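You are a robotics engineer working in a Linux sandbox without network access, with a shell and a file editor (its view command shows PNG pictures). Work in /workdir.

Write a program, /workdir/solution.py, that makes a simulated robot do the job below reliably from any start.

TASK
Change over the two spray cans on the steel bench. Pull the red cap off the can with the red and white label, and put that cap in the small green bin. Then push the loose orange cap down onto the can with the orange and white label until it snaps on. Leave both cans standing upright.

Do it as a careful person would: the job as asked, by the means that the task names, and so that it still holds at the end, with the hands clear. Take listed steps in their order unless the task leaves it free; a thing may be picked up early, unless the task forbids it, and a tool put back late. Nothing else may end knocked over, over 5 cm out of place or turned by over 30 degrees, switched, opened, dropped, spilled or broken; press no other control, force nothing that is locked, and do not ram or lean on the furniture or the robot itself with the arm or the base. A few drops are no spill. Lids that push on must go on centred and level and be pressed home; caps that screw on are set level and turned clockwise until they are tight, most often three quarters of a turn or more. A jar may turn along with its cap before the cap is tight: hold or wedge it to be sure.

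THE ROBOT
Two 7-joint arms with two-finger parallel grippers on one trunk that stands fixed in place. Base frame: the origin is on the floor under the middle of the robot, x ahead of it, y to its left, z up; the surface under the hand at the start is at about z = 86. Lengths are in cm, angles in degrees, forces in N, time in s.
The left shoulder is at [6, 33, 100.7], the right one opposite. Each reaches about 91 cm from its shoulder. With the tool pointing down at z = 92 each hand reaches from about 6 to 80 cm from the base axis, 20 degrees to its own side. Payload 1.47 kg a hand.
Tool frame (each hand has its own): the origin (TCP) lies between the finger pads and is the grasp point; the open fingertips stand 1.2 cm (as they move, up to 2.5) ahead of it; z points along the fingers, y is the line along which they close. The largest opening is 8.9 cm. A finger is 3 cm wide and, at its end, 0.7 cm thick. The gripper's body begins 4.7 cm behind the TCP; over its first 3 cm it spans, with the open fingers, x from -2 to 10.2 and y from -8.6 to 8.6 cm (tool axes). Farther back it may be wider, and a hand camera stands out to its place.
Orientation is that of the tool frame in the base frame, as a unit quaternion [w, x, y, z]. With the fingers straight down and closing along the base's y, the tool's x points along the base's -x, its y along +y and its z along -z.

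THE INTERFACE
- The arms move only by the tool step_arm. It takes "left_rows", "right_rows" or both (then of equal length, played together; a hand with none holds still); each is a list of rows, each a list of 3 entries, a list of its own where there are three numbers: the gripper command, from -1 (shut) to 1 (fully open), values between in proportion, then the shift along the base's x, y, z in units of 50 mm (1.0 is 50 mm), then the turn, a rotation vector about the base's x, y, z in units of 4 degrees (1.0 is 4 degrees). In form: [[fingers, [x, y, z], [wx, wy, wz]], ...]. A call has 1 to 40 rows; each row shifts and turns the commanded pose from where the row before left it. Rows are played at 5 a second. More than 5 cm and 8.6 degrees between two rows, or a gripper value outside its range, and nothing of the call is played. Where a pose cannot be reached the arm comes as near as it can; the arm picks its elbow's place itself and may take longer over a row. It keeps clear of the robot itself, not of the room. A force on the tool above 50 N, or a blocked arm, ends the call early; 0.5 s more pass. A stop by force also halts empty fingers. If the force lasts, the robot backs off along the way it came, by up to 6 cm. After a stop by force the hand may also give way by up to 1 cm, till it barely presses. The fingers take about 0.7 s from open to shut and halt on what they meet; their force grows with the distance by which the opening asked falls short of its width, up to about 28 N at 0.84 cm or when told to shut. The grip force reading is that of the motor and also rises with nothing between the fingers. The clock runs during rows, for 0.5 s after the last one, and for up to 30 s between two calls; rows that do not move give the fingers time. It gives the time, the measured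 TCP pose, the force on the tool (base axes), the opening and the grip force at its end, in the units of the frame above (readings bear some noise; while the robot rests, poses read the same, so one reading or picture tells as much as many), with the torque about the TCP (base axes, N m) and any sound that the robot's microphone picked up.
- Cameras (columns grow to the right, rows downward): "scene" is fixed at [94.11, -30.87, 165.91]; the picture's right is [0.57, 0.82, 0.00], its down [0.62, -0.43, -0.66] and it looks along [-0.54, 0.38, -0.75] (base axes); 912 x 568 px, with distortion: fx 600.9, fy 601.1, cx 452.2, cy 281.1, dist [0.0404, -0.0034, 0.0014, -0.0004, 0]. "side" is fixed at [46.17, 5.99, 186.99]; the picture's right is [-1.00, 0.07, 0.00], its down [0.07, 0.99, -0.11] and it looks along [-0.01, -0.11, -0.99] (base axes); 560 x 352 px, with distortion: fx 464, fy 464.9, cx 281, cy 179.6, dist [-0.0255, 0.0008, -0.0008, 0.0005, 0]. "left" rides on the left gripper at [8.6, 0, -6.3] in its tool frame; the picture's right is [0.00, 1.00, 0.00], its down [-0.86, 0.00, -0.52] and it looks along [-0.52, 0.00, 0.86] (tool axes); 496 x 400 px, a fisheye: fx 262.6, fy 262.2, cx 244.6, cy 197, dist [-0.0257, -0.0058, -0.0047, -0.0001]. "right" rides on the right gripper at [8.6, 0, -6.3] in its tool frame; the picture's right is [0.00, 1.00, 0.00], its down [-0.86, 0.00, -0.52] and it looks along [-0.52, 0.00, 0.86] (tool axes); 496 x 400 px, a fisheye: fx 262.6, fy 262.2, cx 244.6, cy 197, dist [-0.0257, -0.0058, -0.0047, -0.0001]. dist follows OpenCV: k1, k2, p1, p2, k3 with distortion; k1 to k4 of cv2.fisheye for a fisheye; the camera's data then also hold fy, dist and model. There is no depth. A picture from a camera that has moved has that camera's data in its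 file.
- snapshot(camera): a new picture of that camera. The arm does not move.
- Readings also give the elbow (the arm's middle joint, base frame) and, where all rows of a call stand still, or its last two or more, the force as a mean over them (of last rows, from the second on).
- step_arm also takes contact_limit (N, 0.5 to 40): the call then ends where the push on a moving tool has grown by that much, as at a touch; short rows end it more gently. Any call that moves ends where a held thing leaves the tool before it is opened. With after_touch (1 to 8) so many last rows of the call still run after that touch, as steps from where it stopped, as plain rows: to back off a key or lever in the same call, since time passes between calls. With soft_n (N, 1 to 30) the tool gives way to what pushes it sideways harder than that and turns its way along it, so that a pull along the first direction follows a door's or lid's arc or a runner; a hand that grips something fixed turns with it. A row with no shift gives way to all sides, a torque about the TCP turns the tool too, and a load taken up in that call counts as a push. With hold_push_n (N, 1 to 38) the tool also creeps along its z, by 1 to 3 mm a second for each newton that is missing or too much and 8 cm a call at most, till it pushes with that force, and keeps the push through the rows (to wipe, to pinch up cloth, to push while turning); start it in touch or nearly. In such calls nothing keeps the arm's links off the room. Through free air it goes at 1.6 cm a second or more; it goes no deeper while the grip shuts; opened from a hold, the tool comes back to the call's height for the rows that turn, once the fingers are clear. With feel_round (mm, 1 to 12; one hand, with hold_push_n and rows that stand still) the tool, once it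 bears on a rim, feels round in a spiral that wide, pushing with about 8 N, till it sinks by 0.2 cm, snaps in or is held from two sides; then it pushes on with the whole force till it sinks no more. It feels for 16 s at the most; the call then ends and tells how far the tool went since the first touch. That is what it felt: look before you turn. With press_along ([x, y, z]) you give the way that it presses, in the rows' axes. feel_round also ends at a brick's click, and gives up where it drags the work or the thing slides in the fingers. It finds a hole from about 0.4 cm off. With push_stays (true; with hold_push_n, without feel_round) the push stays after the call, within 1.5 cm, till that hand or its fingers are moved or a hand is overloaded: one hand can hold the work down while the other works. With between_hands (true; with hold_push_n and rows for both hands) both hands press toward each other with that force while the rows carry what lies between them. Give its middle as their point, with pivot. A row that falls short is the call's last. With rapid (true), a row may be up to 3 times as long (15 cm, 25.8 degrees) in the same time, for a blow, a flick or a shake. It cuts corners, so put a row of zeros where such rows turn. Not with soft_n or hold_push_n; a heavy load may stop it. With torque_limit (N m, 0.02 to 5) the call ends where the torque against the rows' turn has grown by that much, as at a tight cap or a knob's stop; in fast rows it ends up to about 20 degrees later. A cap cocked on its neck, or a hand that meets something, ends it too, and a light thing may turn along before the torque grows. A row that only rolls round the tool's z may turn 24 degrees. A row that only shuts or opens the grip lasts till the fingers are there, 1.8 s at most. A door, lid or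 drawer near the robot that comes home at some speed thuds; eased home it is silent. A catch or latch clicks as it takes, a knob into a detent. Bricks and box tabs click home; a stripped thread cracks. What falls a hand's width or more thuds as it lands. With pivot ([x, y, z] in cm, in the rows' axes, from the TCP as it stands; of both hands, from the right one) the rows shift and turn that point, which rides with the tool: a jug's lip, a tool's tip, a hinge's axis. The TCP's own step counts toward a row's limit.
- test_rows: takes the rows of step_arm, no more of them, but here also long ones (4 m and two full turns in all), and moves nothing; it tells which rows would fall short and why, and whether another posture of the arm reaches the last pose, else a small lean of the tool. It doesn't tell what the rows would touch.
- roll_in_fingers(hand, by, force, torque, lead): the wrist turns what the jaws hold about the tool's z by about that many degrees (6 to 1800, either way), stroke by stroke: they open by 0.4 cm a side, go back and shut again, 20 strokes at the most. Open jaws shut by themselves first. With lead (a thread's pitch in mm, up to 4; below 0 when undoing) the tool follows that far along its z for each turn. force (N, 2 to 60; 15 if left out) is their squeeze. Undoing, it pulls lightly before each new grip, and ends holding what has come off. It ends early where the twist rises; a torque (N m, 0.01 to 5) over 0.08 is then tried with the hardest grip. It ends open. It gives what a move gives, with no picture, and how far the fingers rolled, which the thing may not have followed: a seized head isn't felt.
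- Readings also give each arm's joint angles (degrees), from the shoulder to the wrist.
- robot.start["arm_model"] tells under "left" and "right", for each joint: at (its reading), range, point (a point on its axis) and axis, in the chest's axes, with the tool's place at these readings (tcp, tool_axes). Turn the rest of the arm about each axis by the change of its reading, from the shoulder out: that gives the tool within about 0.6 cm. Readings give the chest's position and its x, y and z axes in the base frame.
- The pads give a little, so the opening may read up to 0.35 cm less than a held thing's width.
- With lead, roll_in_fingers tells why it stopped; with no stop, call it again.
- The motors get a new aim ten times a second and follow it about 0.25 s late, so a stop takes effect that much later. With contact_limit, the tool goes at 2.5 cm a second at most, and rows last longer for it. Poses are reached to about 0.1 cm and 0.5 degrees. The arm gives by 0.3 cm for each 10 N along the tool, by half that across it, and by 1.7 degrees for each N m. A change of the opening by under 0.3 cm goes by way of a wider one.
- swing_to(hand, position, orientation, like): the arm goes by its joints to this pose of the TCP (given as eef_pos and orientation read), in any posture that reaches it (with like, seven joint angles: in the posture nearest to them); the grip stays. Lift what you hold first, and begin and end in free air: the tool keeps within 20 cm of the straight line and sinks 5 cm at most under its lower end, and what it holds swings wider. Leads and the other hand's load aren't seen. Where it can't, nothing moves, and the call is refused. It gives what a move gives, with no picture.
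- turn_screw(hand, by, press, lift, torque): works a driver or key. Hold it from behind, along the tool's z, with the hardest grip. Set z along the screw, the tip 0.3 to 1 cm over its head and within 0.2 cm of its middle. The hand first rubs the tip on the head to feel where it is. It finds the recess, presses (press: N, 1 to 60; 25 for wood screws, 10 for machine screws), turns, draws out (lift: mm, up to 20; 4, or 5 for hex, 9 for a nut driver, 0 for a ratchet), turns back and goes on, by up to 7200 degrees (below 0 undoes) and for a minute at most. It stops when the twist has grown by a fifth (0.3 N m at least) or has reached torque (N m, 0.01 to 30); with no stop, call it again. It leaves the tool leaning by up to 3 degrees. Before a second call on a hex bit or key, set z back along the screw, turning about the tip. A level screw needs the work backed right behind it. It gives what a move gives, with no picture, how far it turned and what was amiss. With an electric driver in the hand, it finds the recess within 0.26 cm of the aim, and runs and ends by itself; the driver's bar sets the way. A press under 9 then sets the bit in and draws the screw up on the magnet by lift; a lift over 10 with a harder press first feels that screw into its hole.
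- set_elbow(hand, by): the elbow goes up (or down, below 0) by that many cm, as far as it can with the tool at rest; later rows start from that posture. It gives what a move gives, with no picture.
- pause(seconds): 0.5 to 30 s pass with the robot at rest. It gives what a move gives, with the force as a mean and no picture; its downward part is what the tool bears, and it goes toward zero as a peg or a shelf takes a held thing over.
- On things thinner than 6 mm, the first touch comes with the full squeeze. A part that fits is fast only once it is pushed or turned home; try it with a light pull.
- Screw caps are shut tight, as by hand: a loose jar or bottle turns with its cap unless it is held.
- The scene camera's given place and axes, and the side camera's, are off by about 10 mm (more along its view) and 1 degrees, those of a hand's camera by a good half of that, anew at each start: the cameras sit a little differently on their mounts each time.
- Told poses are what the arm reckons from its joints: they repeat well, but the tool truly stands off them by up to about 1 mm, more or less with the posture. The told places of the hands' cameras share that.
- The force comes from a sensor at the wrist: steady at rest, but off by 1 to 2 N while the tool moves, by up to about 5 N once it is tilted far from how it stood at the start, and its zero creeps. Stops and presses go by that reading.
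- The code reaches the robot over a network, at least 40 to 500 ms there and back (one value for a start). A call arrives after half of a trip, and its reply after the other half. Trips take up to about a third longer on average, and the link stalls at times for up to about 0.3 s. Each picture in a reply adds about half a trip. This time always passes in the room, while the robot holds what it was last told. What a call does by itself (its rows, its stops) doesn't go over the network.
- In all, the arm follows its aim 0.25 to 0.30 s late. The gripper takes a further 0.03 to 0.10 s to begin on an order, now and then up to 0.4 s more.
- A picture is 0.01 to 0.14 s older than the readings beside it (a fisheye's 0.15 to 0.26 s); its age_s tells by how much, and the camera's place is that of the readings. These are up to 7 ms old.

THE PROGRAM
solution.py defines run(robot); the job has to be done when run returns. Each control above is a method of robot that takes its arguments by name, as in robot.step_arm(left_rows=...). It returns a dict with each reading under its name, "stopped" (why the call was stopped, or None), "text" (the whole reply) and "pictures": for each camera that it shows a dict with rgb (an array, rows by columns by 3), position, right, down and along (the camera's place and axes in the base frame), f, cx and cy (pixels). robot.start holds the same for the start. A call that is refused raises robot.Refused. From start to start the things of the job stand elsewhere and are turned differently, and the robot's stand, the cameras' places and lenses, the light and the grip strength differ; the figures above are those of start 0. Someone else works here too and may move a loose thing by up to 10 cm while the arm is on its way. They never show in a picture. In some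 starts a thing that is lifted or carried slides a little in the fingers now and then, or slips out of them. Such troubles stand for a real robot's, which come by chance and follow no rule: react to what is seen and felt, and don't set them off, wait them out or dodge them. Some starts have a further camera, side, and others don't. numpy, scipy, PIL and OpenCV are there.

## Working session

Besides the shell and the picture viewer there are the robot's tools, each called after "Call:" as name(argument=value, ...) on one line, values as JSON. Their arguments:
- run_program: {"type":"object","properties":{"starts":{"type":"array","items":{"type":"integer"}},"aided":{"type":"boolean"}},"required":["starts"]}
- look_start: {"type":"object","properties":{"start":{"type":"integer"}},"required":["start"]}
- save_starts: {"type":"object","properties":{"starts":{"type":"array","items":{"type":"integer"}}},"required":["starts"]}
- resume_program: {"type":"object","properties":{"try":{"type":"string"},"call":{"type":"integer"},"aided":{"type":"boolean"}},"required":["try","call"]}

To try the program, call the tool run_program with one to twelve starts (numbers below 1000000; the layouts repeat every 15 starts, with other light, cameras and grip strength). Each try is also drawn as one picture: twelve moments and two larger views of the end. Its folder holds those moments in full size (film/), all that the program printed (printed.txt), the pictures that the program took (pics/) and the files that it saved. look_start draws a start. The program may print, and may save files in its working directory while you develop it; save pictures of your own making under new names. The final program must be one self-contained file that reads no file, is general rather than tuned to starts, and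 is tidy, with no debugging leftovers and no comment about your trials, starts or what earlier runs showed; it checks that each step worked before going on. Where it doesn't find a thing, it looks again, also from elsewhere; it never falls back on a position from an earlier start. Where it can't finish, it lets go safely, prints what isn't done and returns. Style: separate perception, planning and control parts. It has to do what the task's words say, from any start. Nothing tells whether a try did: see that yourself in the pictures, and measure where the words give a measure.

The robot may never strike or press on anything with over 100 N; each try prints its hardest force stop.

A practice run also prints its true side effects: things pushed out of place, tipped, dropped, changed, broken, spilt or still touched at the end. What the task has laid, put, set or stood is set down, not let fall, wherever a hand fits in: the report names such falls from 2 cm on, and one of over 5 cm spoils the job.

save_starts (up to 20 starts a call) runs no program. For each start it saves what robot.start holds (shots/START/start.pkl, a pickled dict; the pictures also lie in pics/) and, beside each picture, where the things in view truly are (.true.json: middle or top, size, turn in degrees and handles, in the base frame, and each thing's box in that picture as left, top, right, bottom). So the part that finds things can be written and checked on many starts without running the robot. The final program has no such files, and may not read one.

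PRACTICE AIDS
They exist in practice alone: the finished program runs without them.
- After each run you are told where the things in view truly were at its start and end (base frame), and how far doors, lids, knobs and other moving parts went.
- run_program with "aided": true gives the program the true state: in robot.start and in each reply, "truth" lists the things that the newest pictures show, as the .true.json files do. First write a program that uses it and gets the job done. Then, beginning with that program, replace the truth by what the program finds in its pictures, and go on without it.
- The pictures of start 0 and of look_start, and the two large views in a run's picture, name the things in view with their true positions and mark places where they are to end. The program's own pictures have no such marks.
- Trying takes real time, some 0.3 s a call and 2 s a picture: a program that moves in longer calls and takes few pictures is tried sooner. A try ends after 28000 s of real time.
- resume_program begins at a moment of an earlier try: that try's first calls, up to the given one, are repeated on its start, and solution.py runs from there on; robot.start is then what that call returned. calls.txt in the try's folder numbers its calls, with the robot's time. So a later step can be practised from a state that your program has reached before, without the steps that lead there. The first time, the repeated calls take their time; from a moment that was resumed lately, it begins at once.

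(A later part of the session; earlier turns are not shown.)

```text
2 4 1.1s  | rcan [-0.11 -0.29] 1.7 0.57 | rcap [-0.15 -0.25] 3.9 0.96 | gbin [-0.01 -0.18 -0.09] 3.1 0.95 | orange can MISSING | ocap [-0.22 -0.25 -0.   -0.    0.   -1.  ] 3.4 0.99
3 4 0.9s  | rcan [ 0.06 -0.01] 1.8 0.60 | rcap [0.07 0.02] 3.9 0.98 | gbin [ 0.   -0.09 -0.6 ] 3.3 0.98 | orange can MISSING | ocap [-0.04 -0.05] 3.2 0.98
4 4 1.1s  | rcan [-0.52 -0.43] 2.2 0.73 | rcap [-0.53 -0.32] 4.0 1.00 | gbin [-0.51 -0.51 -0.75] 3.2 0.89 | ocan [-0.69 -0.57] 2.4 0.80 | ocap [-0.73 -0.38] 4.0 1.00
5 4 1.1s  | rcan [ 0.24 -0.12] 2.2 0.74 | rcap [ 0.13 -0.22] 4.0 0.99 | gbin [ 0.24 -0.28 -0.16] 3.1 0.95 | ocan [ 0.11 -0.25] 2.5 0.83 | ocap [ 0.13 -0.23] 4.0 1.00
6 4 1.1s  | rcan [-0.35 -0.4 ] 2.1 0.73 | rcap [-0.2  -0.37] 3.5 1.00 | gbin [-0.12 -0.42 -0.38] 3.0 0.88 | ocan [-0.32 -0.37] 2.2 0.74 | ocap [-0.31 -0.43] 4.0 1.00
7 4 1.1s  | rcan [-0.09 -0.46] 1.0 0.33 | rcap [-0.15 -0.4 ] 3.9 0.97 | gbin [-0.09 -0.54  0.2 ] 3.2 0.99 | ocan [-0.14 -0.5 ] 1.4 0.57 | ocap [-0.19 -0.39] 4.0 1.00
8 4 1.0s  | red can MISSING | rcap [-0.22 -0.23] 3.6 0.97 | gbin [-0.23 -0.12  0.37] 3.0 0.96 | ocan [-0.26 -0.08] 2.4 0.78 | ocap [-0.24 -0.08 -0.   -0.    0.   -1.  ] 3.3 0.97
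9 4 0.9s  | rcan [-0.32 -0.27] 1.9 0.62 | rcap [-0.27 -0.16] 3.9 1.00 | gbin [-0.32 -0.37 -0.62] 3.5 0.99 | orange can MISSING | ocap [-0.42 -0.33 -0.   -0.   -0.   -1.  ] 3.6 0.99
10 4 1.1s  | rcan [ 0.05 -0.09] 1.5 0.66 | rcap [0.03 0.06] 3.0 1.00 | gbin [0.12 0.16 0.34] 2.7 0.86 | ocan [0.16 0.02] 1.6 0.73 | ocap [ 0.12 -0.18] 4.0 1.00
11 4 1.0s  | rcan [-0.14  0.18] 0.1 0.04 | rcap [-0.06  0.28] 3.7 0.99 | gbin [0.16 0.3  0.74] 2.6 0.81 | ocan [0.06 0.15] 2.0 0.68 | ocap [-0.03  0.12] 3.6 0.95
12 4 0.9s  | rcan [ 0.29 -0.08] 1.4 0.47 | rcap [ 0.26 -0.08] 3.7 1.00 | gbin [ 0.22 -0.17 -0.31] 3.2 0.95 | ocan [ 0.11 -0.07] 2.2 0.74 | ocap [ 0.15 -0.03] 3.6 1.00
13 4 0.9s  | rcan [-0.13  0.87] 1.5 0.64 | rcap [0.03 0.94] 2.6 0.88 | gbin [0.   0.99 0.29] 2.8 0.88 | ocan [-0.03  1.  ] 2.3 0.78 | ocap [0.01 1.05] 3.7 0.99
14 4 0.9s  | rcan [-0.81  0.31] 1.2 0.40 | rcap [-0.61  0.27] 3.4 0.97 | gbin [-0.66  0.31  0.35] 3.0 0.99 | ocan [-0.64  0.22] 2.3 0.76 | ocap [-0.77  0.15 -0.   -0.    0.   -1.  ] 3.9 1.00
15 4 1.1s  | rcan [-0.38 -0.22] 1.9 0.63 | rcap [-0.41 -0.17] 4.0 0.99 | gbin [-0.28 -0.09 -0.16] 3.0 0.98 | ocan [-0.19 -0.25] 2.0 0.68 | ocap [-0.39 -0.29] 4.0 1.00
16 4 0.9s  | rcan [0.08 0.06] 2.2 0.74 | rcap [0.13 0.08] 4.0 0.99 | gbin [0.23 0.08 0.23] 2.9 0.97 | ocan [0.09 0.01] 1.1 0.38 | ocap [0.14 0.08] 4.0 1.00
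17 4 1.0s  | rcan [ 0.08 -0.09] 1.9 0.62 | rcap [ 0.02 -0.09] 4.0 1.00 | gbin [ 0.14 -0.   -0.21] 3.2 0.97 | ocan [ 0.16 -0.23] 1.1 0.36 | ocap [-0.01 -0.2 ] 4.0 1.00
18 4 0.9s  | rcan [-0.03 -0.33] 2.1 0.70 | rcap [-0.06 -0.25] 4.0 1.00 | gbin [ 0.02 -0.28 -0.53] 3.1 0.94 | orange can MISSING | ocap [-0.12 -0.32] 3.6 0.91
19 4 1.0s  | rcan [-0.08  0.09] 2.1 0.70 | rcap [-0.13  0.12] 4.0 1.00 | gbin [ 0.    0.09 -0.24] 3.0 0.88 | ocan [-0.04 -0.15] 2.3 0.77 | ocap [-0.12 -0.  ] 4.0 0.99
20 4 0.9s  | red can MISSING | rcap [ 0.04 -0.26] 3.6 1.00 | gbin [-0.   -0.3  -0.16] 3.1 0.91 | ocan [-0.07 -0.31] 1.9 0.63 | ocap [ 0.03 -0.22] 4.0 1.00
21 4 0.9s  | rcan [-0.39  0.03] 2.4 0.81 | rcap [-0.27  0.03] 3.3 0.98 | gbin [-0.23  0.01 -0.22] 2.9 0.86 | ocan [-15.91   9.76] 1.1 0.49 | ocap [-0.48  0.08 -0.   -0.    0.   -1.  ] 1.4 1.00
22 4 1.0s  | red can MISSING | rcap [ 0.31 -0.08] 3.9 0.98 | gbin [ 0.39 -0.18  0.51] 3.0 0.96 | ocan [ 0.34 -0.16] 1.1 0.40 | ocap [ 0.29 -0.11] 3.6 1.00
23 4 1.0s  | rcan [ 0.16 -0.03] 2.2 0.75 | rcap [0.02 0.05] 3.5 0.97 | gbin [0.16 0.13 0.63] 3.1 0.98 | ocan [ 0.16 -0.05] 2.6 0.65 | ocap [ 0.1  -0.11] 4.0 0.99
24 4 0.9s  | red can MISSING | rcap [ 0.13 -0.14] 4.0 1.00 | gbin [ 0.14 -0.01 -0.12] 3.4 0.96 | ocan [ 0.24 -0.1 ] 2.1 0.70 | ocap [ 0.18 -0.18] 4.0 1.00
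25 4 0.9s  | rcan [ 0.52 -0.41] 2.2 0.74 | rcap [ 0.28 -0.2 ] 3.0 1.00 | gbin [ 2.83 -0.54  0.55] 1.8 0.57 | ocan [-26.3   9.9] 0.8 0.50 | ocap [ 0.25 -0.19] 1.6 1.00
26 4 1.0s  | red can MISSING | rcap [-0.34  0.17] 3.7 1.00 | gbin [-0.38  0.14  0.35] 3.0 0.85 | ocan [-0.53  0.17] 2.1 0.72 | ocap [-0.57  0.12] 4.0 1.00
27 4 1.1s  | rcan [ 0.5  -0.08] 2.1 0.71 | rcap [0.44 0.01] 4.0 1.00 | gbin [ 0.65 -0.23 -0.  ] 3.3 0.99 | ocan [ 0.42 -0.21] 2.1 0.70 | ocap [ 0.37 -0.22] 4.0 1.00
28 4 0.9s  | rcan [-0.66  0.49] 1.8 0.72 | rcap [-0.55  0.49] 3.4 0.99 | gbin [-0.45  0.36  0.49] 2.7 0.81 | ocan [-0.71  0.42] 2.2 0.78 | ocap [-0.75  0.37] 4.0 1.00
29 4 0.9s  | rcan [-0.32 -0.26] 1.2 0.29 | rcap [-0.2  -0.29] 3.4 0.99 | gbin [-0.08 -0.18  0.56] 2.9 0.93 | ocan [-0.16 -0.39] 2.2 0.73 | ocap [-0.26 -0.41] 3.5 1.00
30 4 0.9s  | red can MISSING | rcap [ 0.32 -0.21] 4.0 1.00 | gbin [ 0.43 -0.08 -0.15] 3.1 0.98 | ocan [ 0.57 -0.03] 1.8 0.61 | ocap [ 0.32 -0.09 -0.   -0.    0.   -1.  ] 3.3 0.96
31 4 1.0s  | rcan [-0.04 -0.2 ] 2.1 0.72 | rcap [-0.08 -0.2 ] 4.0 1.00 | gbin [-0.07 -0.19  0.18] 3.2 0.99 | ocan [-0.09 -0.09] 1.9 0.62 | ocap [-0.06 -0.17 -0.    0.    0.   -1.  ] 3.8 1.00
32 4 1.1s  | rcan [ 0.14 -0.25] 2.1 0.69 | rcap [ 0.05 -0.13] 4.0 0.99 | gbin [ 0.15 -0.2  -0.23] 3.0 0.94 | ocan [ 0.23 -0.2 ] 1.4 0.72 | ocap [ 0.09 -0.17] 3.6 1.00
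33 4 1.0s  | red can MISSING | rcap [ 0.02 -0.01] 3.9 0.97 | gbin [ 0.06  0.06 -0.23] 3.2 0.98 | orange can MISSING | ocap [ 0.   -0.02] 3.6 0.91
34 4 0.9s  | rcan [0.18 0.14] 1.9 0.67 | rcap [0.15 0.19] 3.8 1.00 | gbin [ 0.25  0.12 -0.2 ] 2.9 0.84 | ocan [ 0.14 -0.13] 2.3 0.77 | ocap [0.08 0.05] 4.0 1.00
35 4 0.9s  | rcan [0.11 0.54] 1.7 0.70 | rcap [0.02 0.54] 3.7 0.99 | gbin [ 0.25  0.45 -0.21] 3.0 0.89 | ocan [0.04 0.41] 2.1 0.71 | ocap [0.01 0.47] 4.0 1.00
36 4 1.0s  | red can MISSING | rcap [-0.05 -0.16] 3.4 1.00 | gbin [-0.11 -0.38 -0.68] 3.1 0.89 | ocan [-0.21 -0.21] 2.1 0.75 | ocap [-0.16 -0.08] 4.0 1.00
37 4 1.0s  | rcan [-0.4   0.22] 2.2 0.72 | rcap [-0.43  0.27] 3.9 0.97 | gbin [-0.36  0.2   0.47] 2.9 0.97 | ocan [-0.37  0.18] 2.2 0.75 | ocap [-0.49  0.2 ] 4.0 1.00
38 4 1.1s  | rcan [-0.04 -0.16] 1.5 0.49 | rcap [-0.11 -0.1 ] 4.0 1.00 | gbin [-0.08  0.13  0.69] 2.8 0.97 | orange can MISSING | ocap [-0.01 -0.21] 4.0 1.00
39 4 1.0s  | rcan [0.12 0.08] 1.5 0.74 | rcap [0.04 0.05] 3.9 0.97 | gbin [ 0.05  0.1  -0.41] 3.2 0.97 | ocan [0.02 0.16] 1.5 0.51 | ocap [0.06 0.09] 3.6 0.97
0 4 1.0s  | rcan [-0.17 -0.25] 1.7 0.71 | rcap [-0.26 -0.18] 3.9 0.96 | gbin [-0.2  -0.23 -0.58] 3.2 0.98 | ocan [-17.25  14.56] 1.4 0.50 | ocap [-0.31 -0.27 -0.    0.    0.   -1.  ] 1.4 1.00
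```

View /workdir/dev/m1.png

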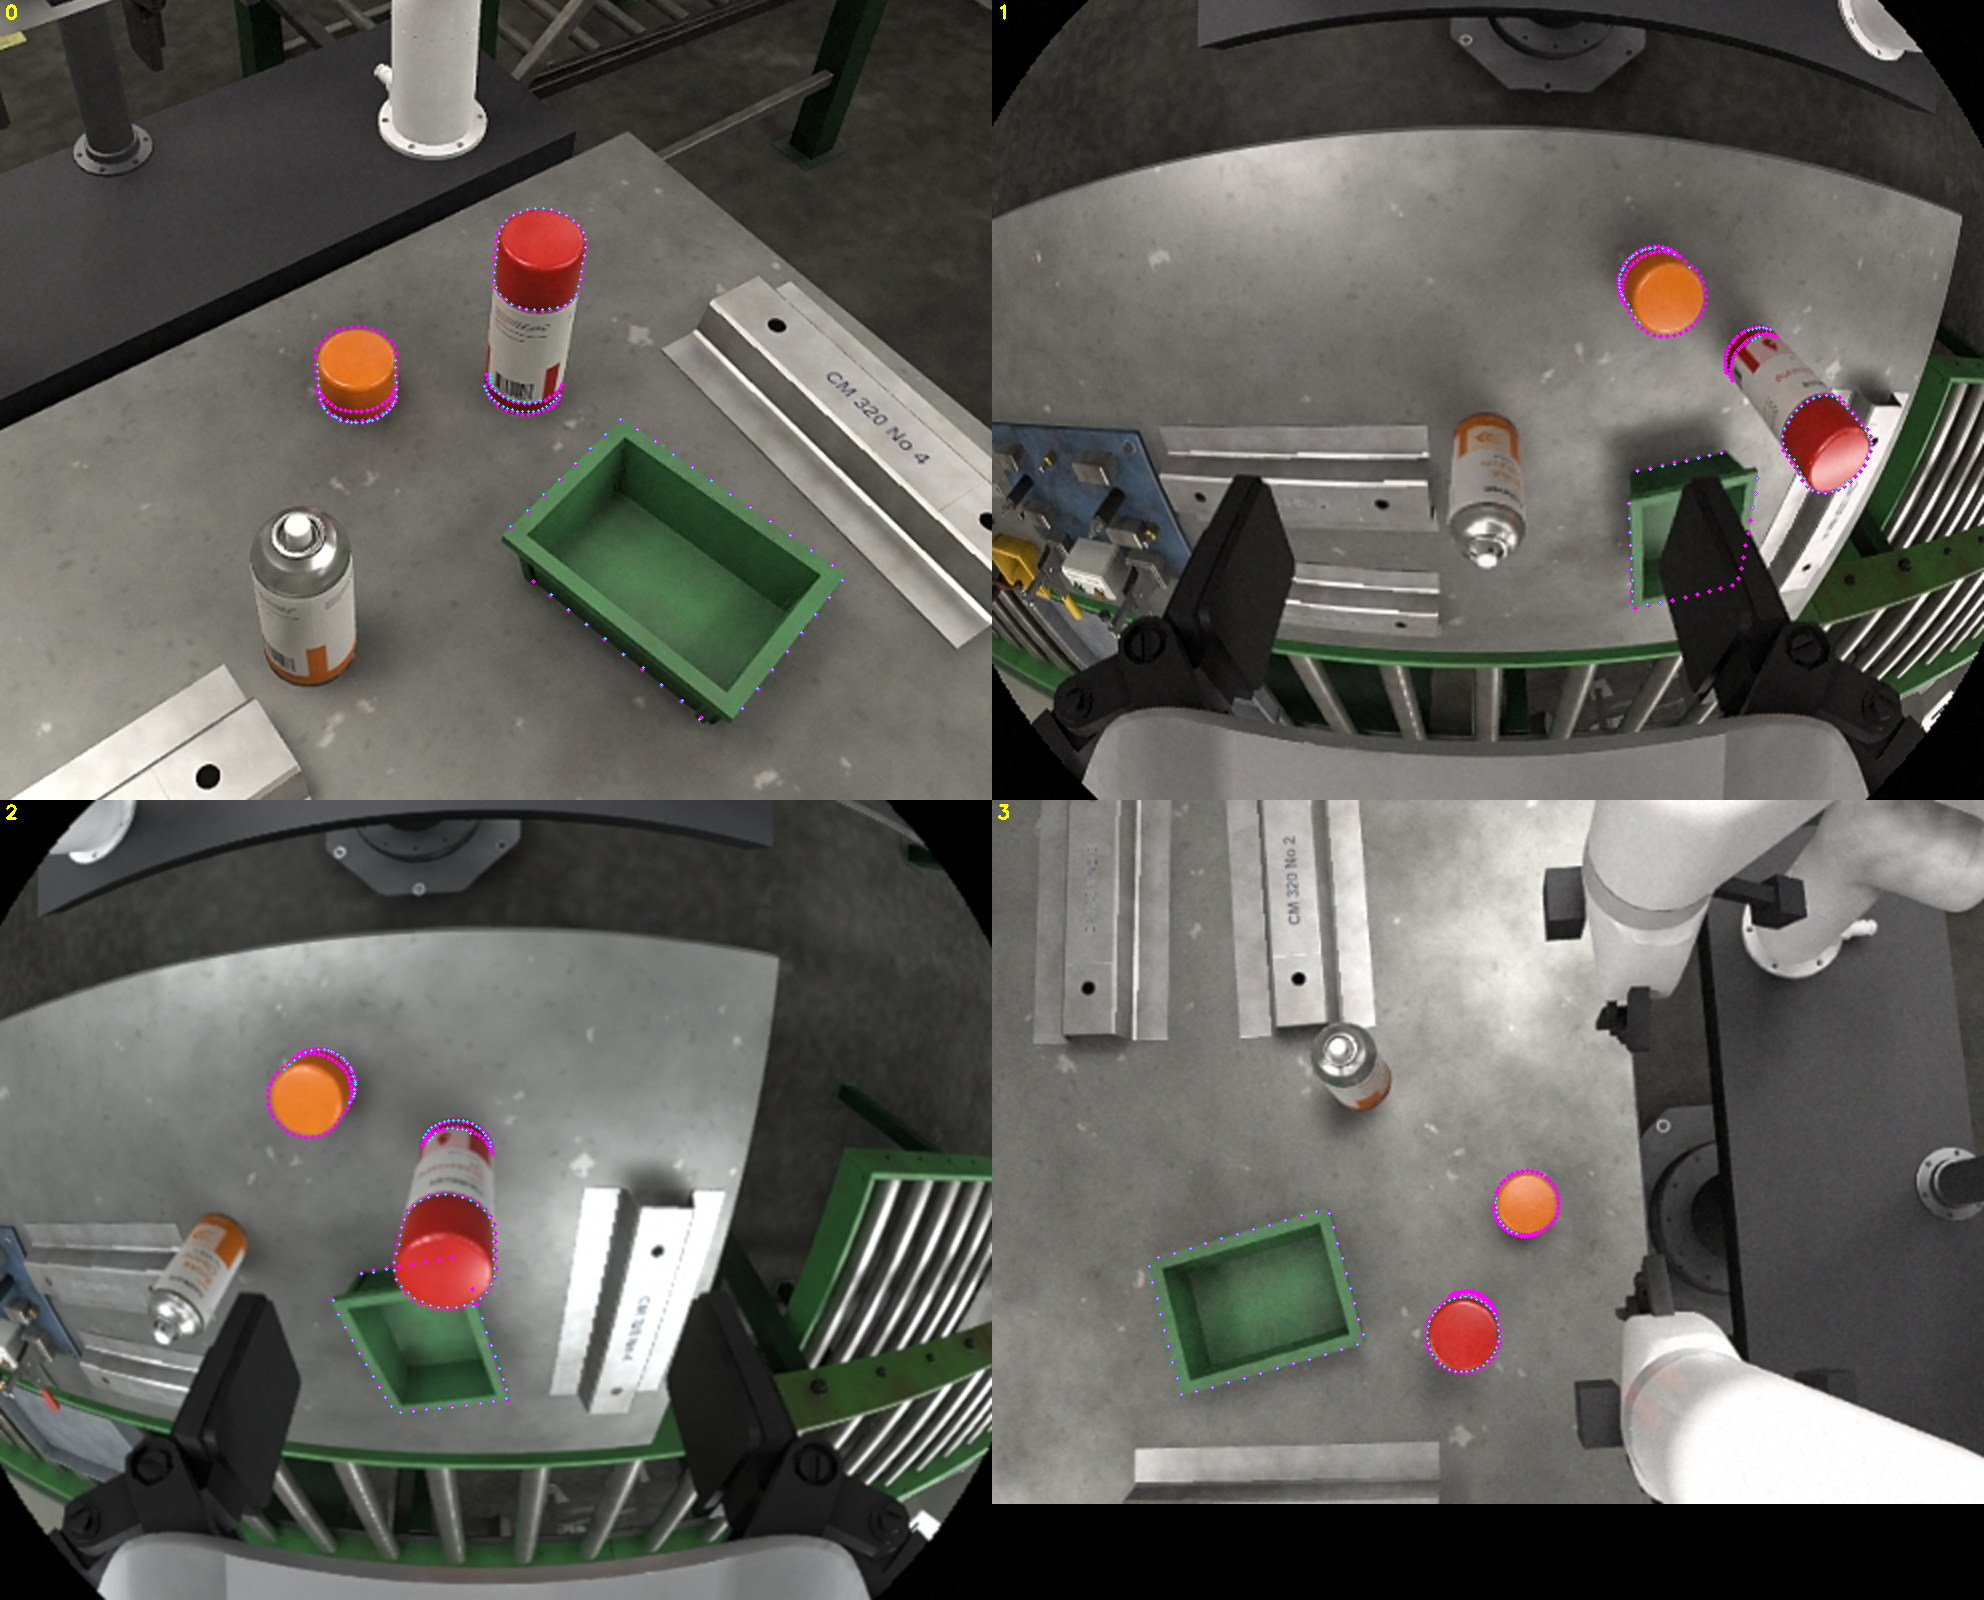

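```bash
cd /workdir && ls -la . src dev runs && cat src/a_geometry.py
```

```text
.:
total 40
drwxr-xr-x  8 agent agent 4096 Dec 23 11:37 .
drwxr-xr-x 22 root  root  4096 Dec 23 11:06 ..
drwxr-xr-x  2 agent agent 4096 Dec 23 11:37 dev
drwxr-xr-x  2 agent agent 4096 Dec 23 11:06 pics
drwxr-xr-x  6 agent agent 4096 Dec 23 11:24 runs
drwxr-xr-x 42 agent agent 4096 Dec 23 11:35 shots
-rw-r--r--  1 agent agent 6843 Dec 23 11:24 solution.py
drwxr-xr-x  2 agent agent 4096 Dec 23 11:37 src
drwxr-xr-x  3 agent agent 4096 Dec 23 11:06 start0

dev:
total 10476
drwxr-xr-x 2 agent agent    4096 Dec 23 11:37 .
drwxr-xr-x 8 agent agent    4096 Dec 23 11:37 ..
-rw-r--r-- 1 agent agent    2541 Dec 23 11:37 common.py
-rw-r--r-- 1 agent agent    1907 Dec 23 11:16 e1.py
-rw-r--r-- 1 agent agent    1621 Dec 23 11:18 e2.py
-rw-r--r-- 1 agent agent    1543 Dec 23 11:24 e3.py
-rw-r--r-- 1 agent agent    5300 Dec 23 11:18 lib0.py
-rw-r--r-- 1 agent agent 3600889 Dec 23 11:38 m1.png
-rw-r--r-- 1 agent agent 3331787 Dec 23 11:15 m2.png
-rw-r--r-- 1 agent agent 3698886 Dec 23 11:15 m3.png
-rw-r--r-- 1 agent agent     796 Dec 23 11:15 montage.py
-rw-r--r-- 1 agent agent     468 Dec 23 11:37 p1.py
-rw-r--r-- 1 agent agent   32165 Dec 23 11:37 sol.py
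-rw-r--r-- 1 agent agent     611 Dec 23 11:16 t1.py
-rw-r--r-- 1 agent agent     421 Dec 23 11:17 t2.py
-rw-r--r-- 1 agent agent     773 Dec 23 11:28 t3.py

runs:
total 24
drwxr-xr-x 6 agent agent 4096 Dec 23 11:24 .
drwxr-xr-x 8 agent agent 4096 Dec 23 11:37 ..
drwxr-xr-x 4 agent agent 4096 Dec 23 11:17 002_start0
drwxr-xr-x 4 agent agent 4096 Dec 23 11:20 003_start0
drwxr-xr-x 4 agent agent 4096 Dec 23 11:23 004_start0
drwxr-xr-x 4 agent agent 4096 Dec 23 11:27 005_start0

src:
total 44
drwxr-xr-x 2 agent agent  4096 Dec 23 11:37 .
drwxr-xr-x 8 agent agent  4096 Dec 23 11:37 ..
-rw-r--r-- 1 agent agent 12431 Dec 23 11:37 a_geometry.py
-rw-r--r-- 1 agent agent 19734 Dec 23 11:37 b_perception.py
"""Change over two spray cans: red cap off and into the bin, orange cap snapped on.

The file has five parts: geometry, perception, planning, control and the job itself.
Lengths are in cm, angles in degrees and forces in N, in the robot's base frame.
"""
import itertools
from dataclasses import dataclass, replace

import cv2
import numpy as np
from scipy.spatial.transform import Rotation

# ======================================================================================
# Geometry: the things, the tool's pose and the arms
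# ======================================================================================

HANDS = ("left", "right")
OTHER = {"left": "right", "right": "left"}
UP = np.array([0.0, 0.0, 1.0])

BENCH = 86.0
RADIUS = 3.3                         # of the cans and of their caps
CAN_HEIGHT = 16.2                    # to the top of the nozzle
CAN_SHOULDER = 13.0                  # where the rim of a seated cap lies
CAN_BAND = (0.3, 1.8)                # the coloured band round the foot of a label
CAP_HEIGHT = 4.6
BIN_HEIGHT = 6.0
BIN_FLOOR = 0.8
BIN_RIM = np.array([9.5, 7.0])       # half sizes: outside the rim,
BIN_MOUTH = np.array([8.1, 5.6])     # inside the rim,
BIN_FOOT = np.array([8.0, 5.5])      # outside the foot
BIN_INSIDE = np.array([7.5, 5.0])    # and of the floor inside
CAP_ON_BENCH = BENCH + CAP_HEIGHT / 2        # heights of a cap's middle
CAP_ON_CAN = CAP_ON_BENCH + CAN_SHOULDER
FULL_OPENING = 8.9

LEVEL_TOOL = np.array([[0.0, 0.0, 1.0], [0.0, -1.0, 0.0], [1.0, 0.0, 0.0]])


@dataclass
class Thing:
    """A can, cap or bin. Its place is a cap's middle, or the middle of a can's or bin's foot."""
    kind: str
    colour: str
    place: np.ndarray
    axes: np.ndarray
    upright: bool = True             # stands level at a known height

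    @property
    def axis(self):
        """The direction of the thing's top."""
        return self.axes[:, 2]

    def local(self, points):
        return (points - self.place) @ self.axes

    def distance(self, points):
        """Distance from points to the thing's surface, negative inside."""
        p = self.local(points)
        z = p[..., 2]
        if self.kind == "bin":
            outside = (np.abs(p[..., :2]) - BIN_RIM).max(-1)
            inside = (BIN_MOUTH - np.abs(p[..., :2])).min(-1)
            return corner_distance(np.maximum(outside, inside), z - BIN_HEIGHT)
        out = np.hypot(p[..., 0], p[..., 1])
        if self.kind == "cap":
            return corner_distance(out - RADIUS, np.abs(z) - CAP_HEIGHT / 2)
        return np.minimum(corner_distance(out - RADIUS, z - CAN_SHOULDER),
                          corner_distance(out - 0.65 * RADIUS, z - CAN_HEIGHT))


def corner_distance(a, b):
    """Signed distance to a solid that is bounded by two surfaces at right angles."""
    return np.hypot(np.maximum(a, 0), np.maximum(b, 0)) + np.minimum(np.maximum(a, b), 0)


def length(vectors):
    return np.linalg.norm(vectors, axis=-1)


def unit(vectors):
    return vectors / np.maximum(length(vectors), 1e-9)[..., None]


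def turn(vector):
    """Rotation matrix of a rotation vector in radians."""
    return Rotation.from_rotvec(vector).as_matrix()


def frame_about(axis):
    """Right-handed axes (as columns) whose third is the given direction."""
    z = unit(axis)
    x = unit(np.cross(np.where(np.abs(z[..., 1:2]) < 0.9, [0.0, 1.0, 0.0], UP), z))
    return np.stack([x, np.cross(z, x), z], -1)


def ring(radius, z, angles):
    angles = np.radians(angles)
    return np.stack([radius * np.cos(angles), radius * np.sin(angles), np.full(len(angles), z)], -1)


def rectangle(half, z, per_side=1):
    corners = np.array([[1, 1], [-1, 1], [-1, -1], [1, -1], [1, 1]]) * half
    sides = [np.linspace(a, b, per_side, endpoint=False) for a, b in zip(corners, corners[1:])]
    return np.column_stack([np.vstack(sides), np.full(4 * per_side, z)])


def bearing(vector):
    return np.degrees(np.arctan2(vector[1], vector[0]))


def tool_axes(poses):
    """Axes of the tool at poses (x, y, z, heading, bank, pitch).

    At pitch 0 the fingers lie level along the heading with the camera on top, at pitch 90 they
    point down. Bank tilts the line along which they close.
    """
    poses = np.asarray(poses, float)
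    turns = Rotation.from_euler("ZXY", poses[..., 3:].reshape(-1, 3), degrees=True).as_matrix()
    return turns.reshape(poses.shape[:-1] + (3, 3)) @ LEVEL_TOOL


def tool_pose(position, quaternion):
    """The pose (x, y, z, heading, bank, pitch) of a reading."""
    axes = Rotation.from_quat(np.roll(quaternion, -1)).as_matrix()
    return np.r_[position, Rotation.from_matrix(axes @ LEVEL_TOOL.T).as_euler("ZXY", degrees=True)]


def shifted(poses, by):
    poses = np.array(poses, float)
    poses[..., :3] += by
    return poses


def sample_path(keys, shift, angle):
    """Poses along paths through key poses (..., k, 6), in steps of at most shift and angle.

    Returns the poses, the first key among them, and the index of every key.
    """
    legs = np.diff(keys, axis=-2)
    steps = np.maximum(length(legs[..., :3]) / shift, length(legs[..., 3:]) / angle)
    steps = np.maximum(np.ceil(steps.reshape(-1, legs.shape[-2]).max(0)), 1).astype(int)
    parts = [keys[..., :1, :]]
    for i, count in enumerate(steps):
        share = np.arange(1, count + 1)[:, None] / count
        parts.append(keys[..., i, None, :] + share * legs[..., i, None, :])
    return np.concatenate(parts, -2), np.r_[0, np.cumsum(steps)]


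def balls_along(start, end, radius):
    """Balls (x, y, z, radius) that fill a capsule."""
    count = int(np.ceil(length(np.subtract(end, start)) / (1.1 * radius))) + 1
    return np.column_stack([np.linspace(start, end, count), np.full(count, radius)])


def hand_balls(opening):
    """Balls in the tool frame that fill the gripper and the last link at this opening."""
    pad = opening / 2
    tip = 2.6 - 0.068 * pad ** 2
    capsules = [
        ((0.4, -2.4, -7.4), (0.4, 2.4, -7.4), 2.8),          # body
        ((0.0, -1.8, -11.0), (0.0, 1.8, -11.0), 3.4),
        ((-1.1, -3.8, -5.7), (-1.1, 3.8, -5.7), 1.2),
        ((1.9, -3.8, -5.7), (1.9, 3.8, -5.7), 1.2),
        ((0.0, 0.0, -14.0), (0.0, 0.0, -26.0), 4.2),         # flange and last link
        ((9.1, 0.0, -8.2), (9.1, 0.0, -8.2), 2.0),           # camera and its stalk
        ((5.0, 0.0, -11.0), (7.0, 0.0, -9.8), 1.1)]
    for side in (-1, 1):
        finger, knuckle = side * (pad + 0.6), side * (pad + 3.1)
        capsules += [
            ((0.9, finger, tip - 0.6), (0.9, finger, tip - 4.0), 0.7),
            ((-0.9, finger, tip - 0.6), (-0.9, finger, tip - 4.0), 0.7),
            ((0.0, side * (pad + 1.0), tip - 4.3), (0.0, knuckle, tip - 7.4), 1.4),
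            ((0.0, side * (pad + 2.0), -8.0), (0.0, side * (pad + 2.0), -8.0), 1.4),
            ((-4.6, side * 0.8, -9.1), (-4.6, side * 0.8, -10.6), 1.4),      # box on the back
            ((0.0, side * 4.0, -16.5), (0.0, side * 4.0, -16.5), 1.5)]       # connector
    return np.vstack([balls_along(*capsule) for capsule in capsules])


def carried(balls, places, axes):
    """Balls given in a frame, at that frame's places (..., 3) and axes (..., 3, 3)."""
    centres = balls[:, :3] @ np.swapaxes(axes, -1, -2) + places[..., None, :]
    return np.concatenate([centres, np.broadcast_to(balls[:, 3:], centres.shape[:-1] + (1,))], -1)


class Arm:
    """Kinematics and rough shape of one arm, for many postures (n, 7) at once."""

    def __init__(self, start, hand):
        model = start["arm_model"][hand]
        chest, chest_axes = np.array(start["chest position"]), np.array(start["chest axes"])
        self.home = np.array(model["at"])
        self.low, self.high = np.array(model["range"]).T
        self.points = np.array(model["point"]) @ chest_axes + chest
        self.hinges = unit(np.array(model["axis"]) @ chest_axes)
        self.tcp = np.array(model["tcp"]) @ chest_axes + chest
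        self.tool = (np.array(model["tool_axes"]) @ chest_axes).T
        self.shoulder, _, upper, elbow, wrist, _, _ = self.points
        self.span = length(elbow - self.shoulder) + length(wrist - elbow)
        in_tool = (wrist - self.tcp) @ self.tool
        self.wrist_back, self.wrist_aside = -in_tool[2], length(in_tool[:2])
        forearm = wrist + self.hinges[4] * ((elbow - wrist) @ self.hinges[4])
        middle = (forearm + wrist) / 2
        heel = self.tcp - self.wrist_back * self.tool[:, 2]
        self.links = [(1, balls_along(self.shoulder, upper, 8.0)),
                      (3, balls_along(elbow, forearm, 8.0)),
                      (3, balls_along(forearm, middle, 6.0)),
                      (4, balls_along(middle, wrist, 6.0)),
                      (5, balls_along(wrist, heel + 3 * self.tool[:, 2], 4.5))]

    def frames(self, joints):
        """How each link has turned (n, 7, 3, 3) and shifted (n, 7, 3) from the home posture."""
        angles = np.radians(joints - self.home)[..., None, None]
        rotation, shift = np.eye(3), np.zeros(3)
        rotations, shifts = [], []
        for i, (point, hinge) in enumerate(zip(self.points, self.hinges)):
            cross = np.cross(np.eye(3), hinge)
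            step = (np.eye(3) + np.sin(angles[:, i]) * cross
                    + (1 - np.cos(angles[:, i])) * (cross @ cross))
            shift = shift + (rotation @ (point - step @ point)[..., None])[..., 0]
            rotation = rotation @ step
            rotations.append(rotation)
            shifts.append(shift)
        return np.stack(rotations, 1), np.stack(shifts, 1)

    def balls(self, joints, tool_balls):
        """Balls (n, m, 4) that fill the tool and the links."""
        rotations, shifts = self.frames(joints)
        last = rotations[:, 6]
        parts = [carried(tool_balls, last @ self.tcp + shifts[:, 6], last @ self.tool)]
        parts += [carried(balls, shifts[:, i], rotations[:, i]) for i, balls in self.links]
        return np.concatenate(parts, 1)

    def spare_reach(self, poses):
        """By how much the wrist could go farther from the shoulder, in the best posture."""
        ahead = tool_axes(poses)[..., 2]
        heel = poses[..., :3] - self.wrist_back * ahead - self.shoulder
        along = (heel * ahead).sum(-1)
        across = length(heel - along[..., None] * ahead)
        return self.span - np.hypot(along, across - self.wrist_aside)

    def follow(self, joints, paths):
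        """Postures (n, s, 7) along paths (n, s, 6), by least joint motion as the robot moves.

        Also gives the ease (n, s) at each: the degrees left to the nearest joint limit or to the
        stretched arm, negative where the pose is missed or the joints would have to race.
        """
        axes = tool_axes(paths)
        joints = np.tile(joints, (len(paths), 1))
        postures, ease = [], []
        for step in range(paths.shape[1]):
            before = joints
            for _ in range(3):
                rotations, shifts = self.frames(joints)
                points = (rotations @ self.points[..., None])[..., 0] + shifts
                hinges = (rotations @ self.hinges[..., None])[..., 0]
                tcp = rotations[:, 6] @ self.tcp + shifts[:, 6]
                twist = np.cross(rotations[:, 6] @ self.tool, axes[:, step], axis=1).sum(2) / 2
                error = np.hstack([paths[:, step, :3] - tcp, 25 * twist])
                effect = np.concatenate([np.cross(hinges, tcp[:, None] - points), 25 * hinges], 2)
                normal = np.swapaxes(effect, 1, 2) @ effect + 0.05 * np.eye(6)
                change = np.degrees(effect @ np.linalg.solve(normal, error[..., None]))[..., 0]
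                joints = joints + change / np.maximum(np.abs(change).max(1, keepdims=True) / 20, 1)
            stretch = np.minimum(length(points[:, 4] - self.shoulder) / self.span, 1)
            room = np.minimum(np.minimum(joints - self.low, self.high - joints).min(1),
                              2 * np.degrees(np.arccos(stretch)) - 4)
            missed = (length(error) > 0.3) | (np.abs(joints - before).max(1) > 35)
            postures.append(joints)
            ease.append(np.where(missed, -np.inf, room))
        return np.stack(postures, 1), np.stack(ease, 1)


@dataclass
class Stance:
    """One arm as it stands."""
    arm: Arm
    pose: np.ndarray
    joints: np.ndarray
    opening: float

    def balls(self):
        return self.arm.balls(self.joints[None], hand_balls(self.opening))[0]
```

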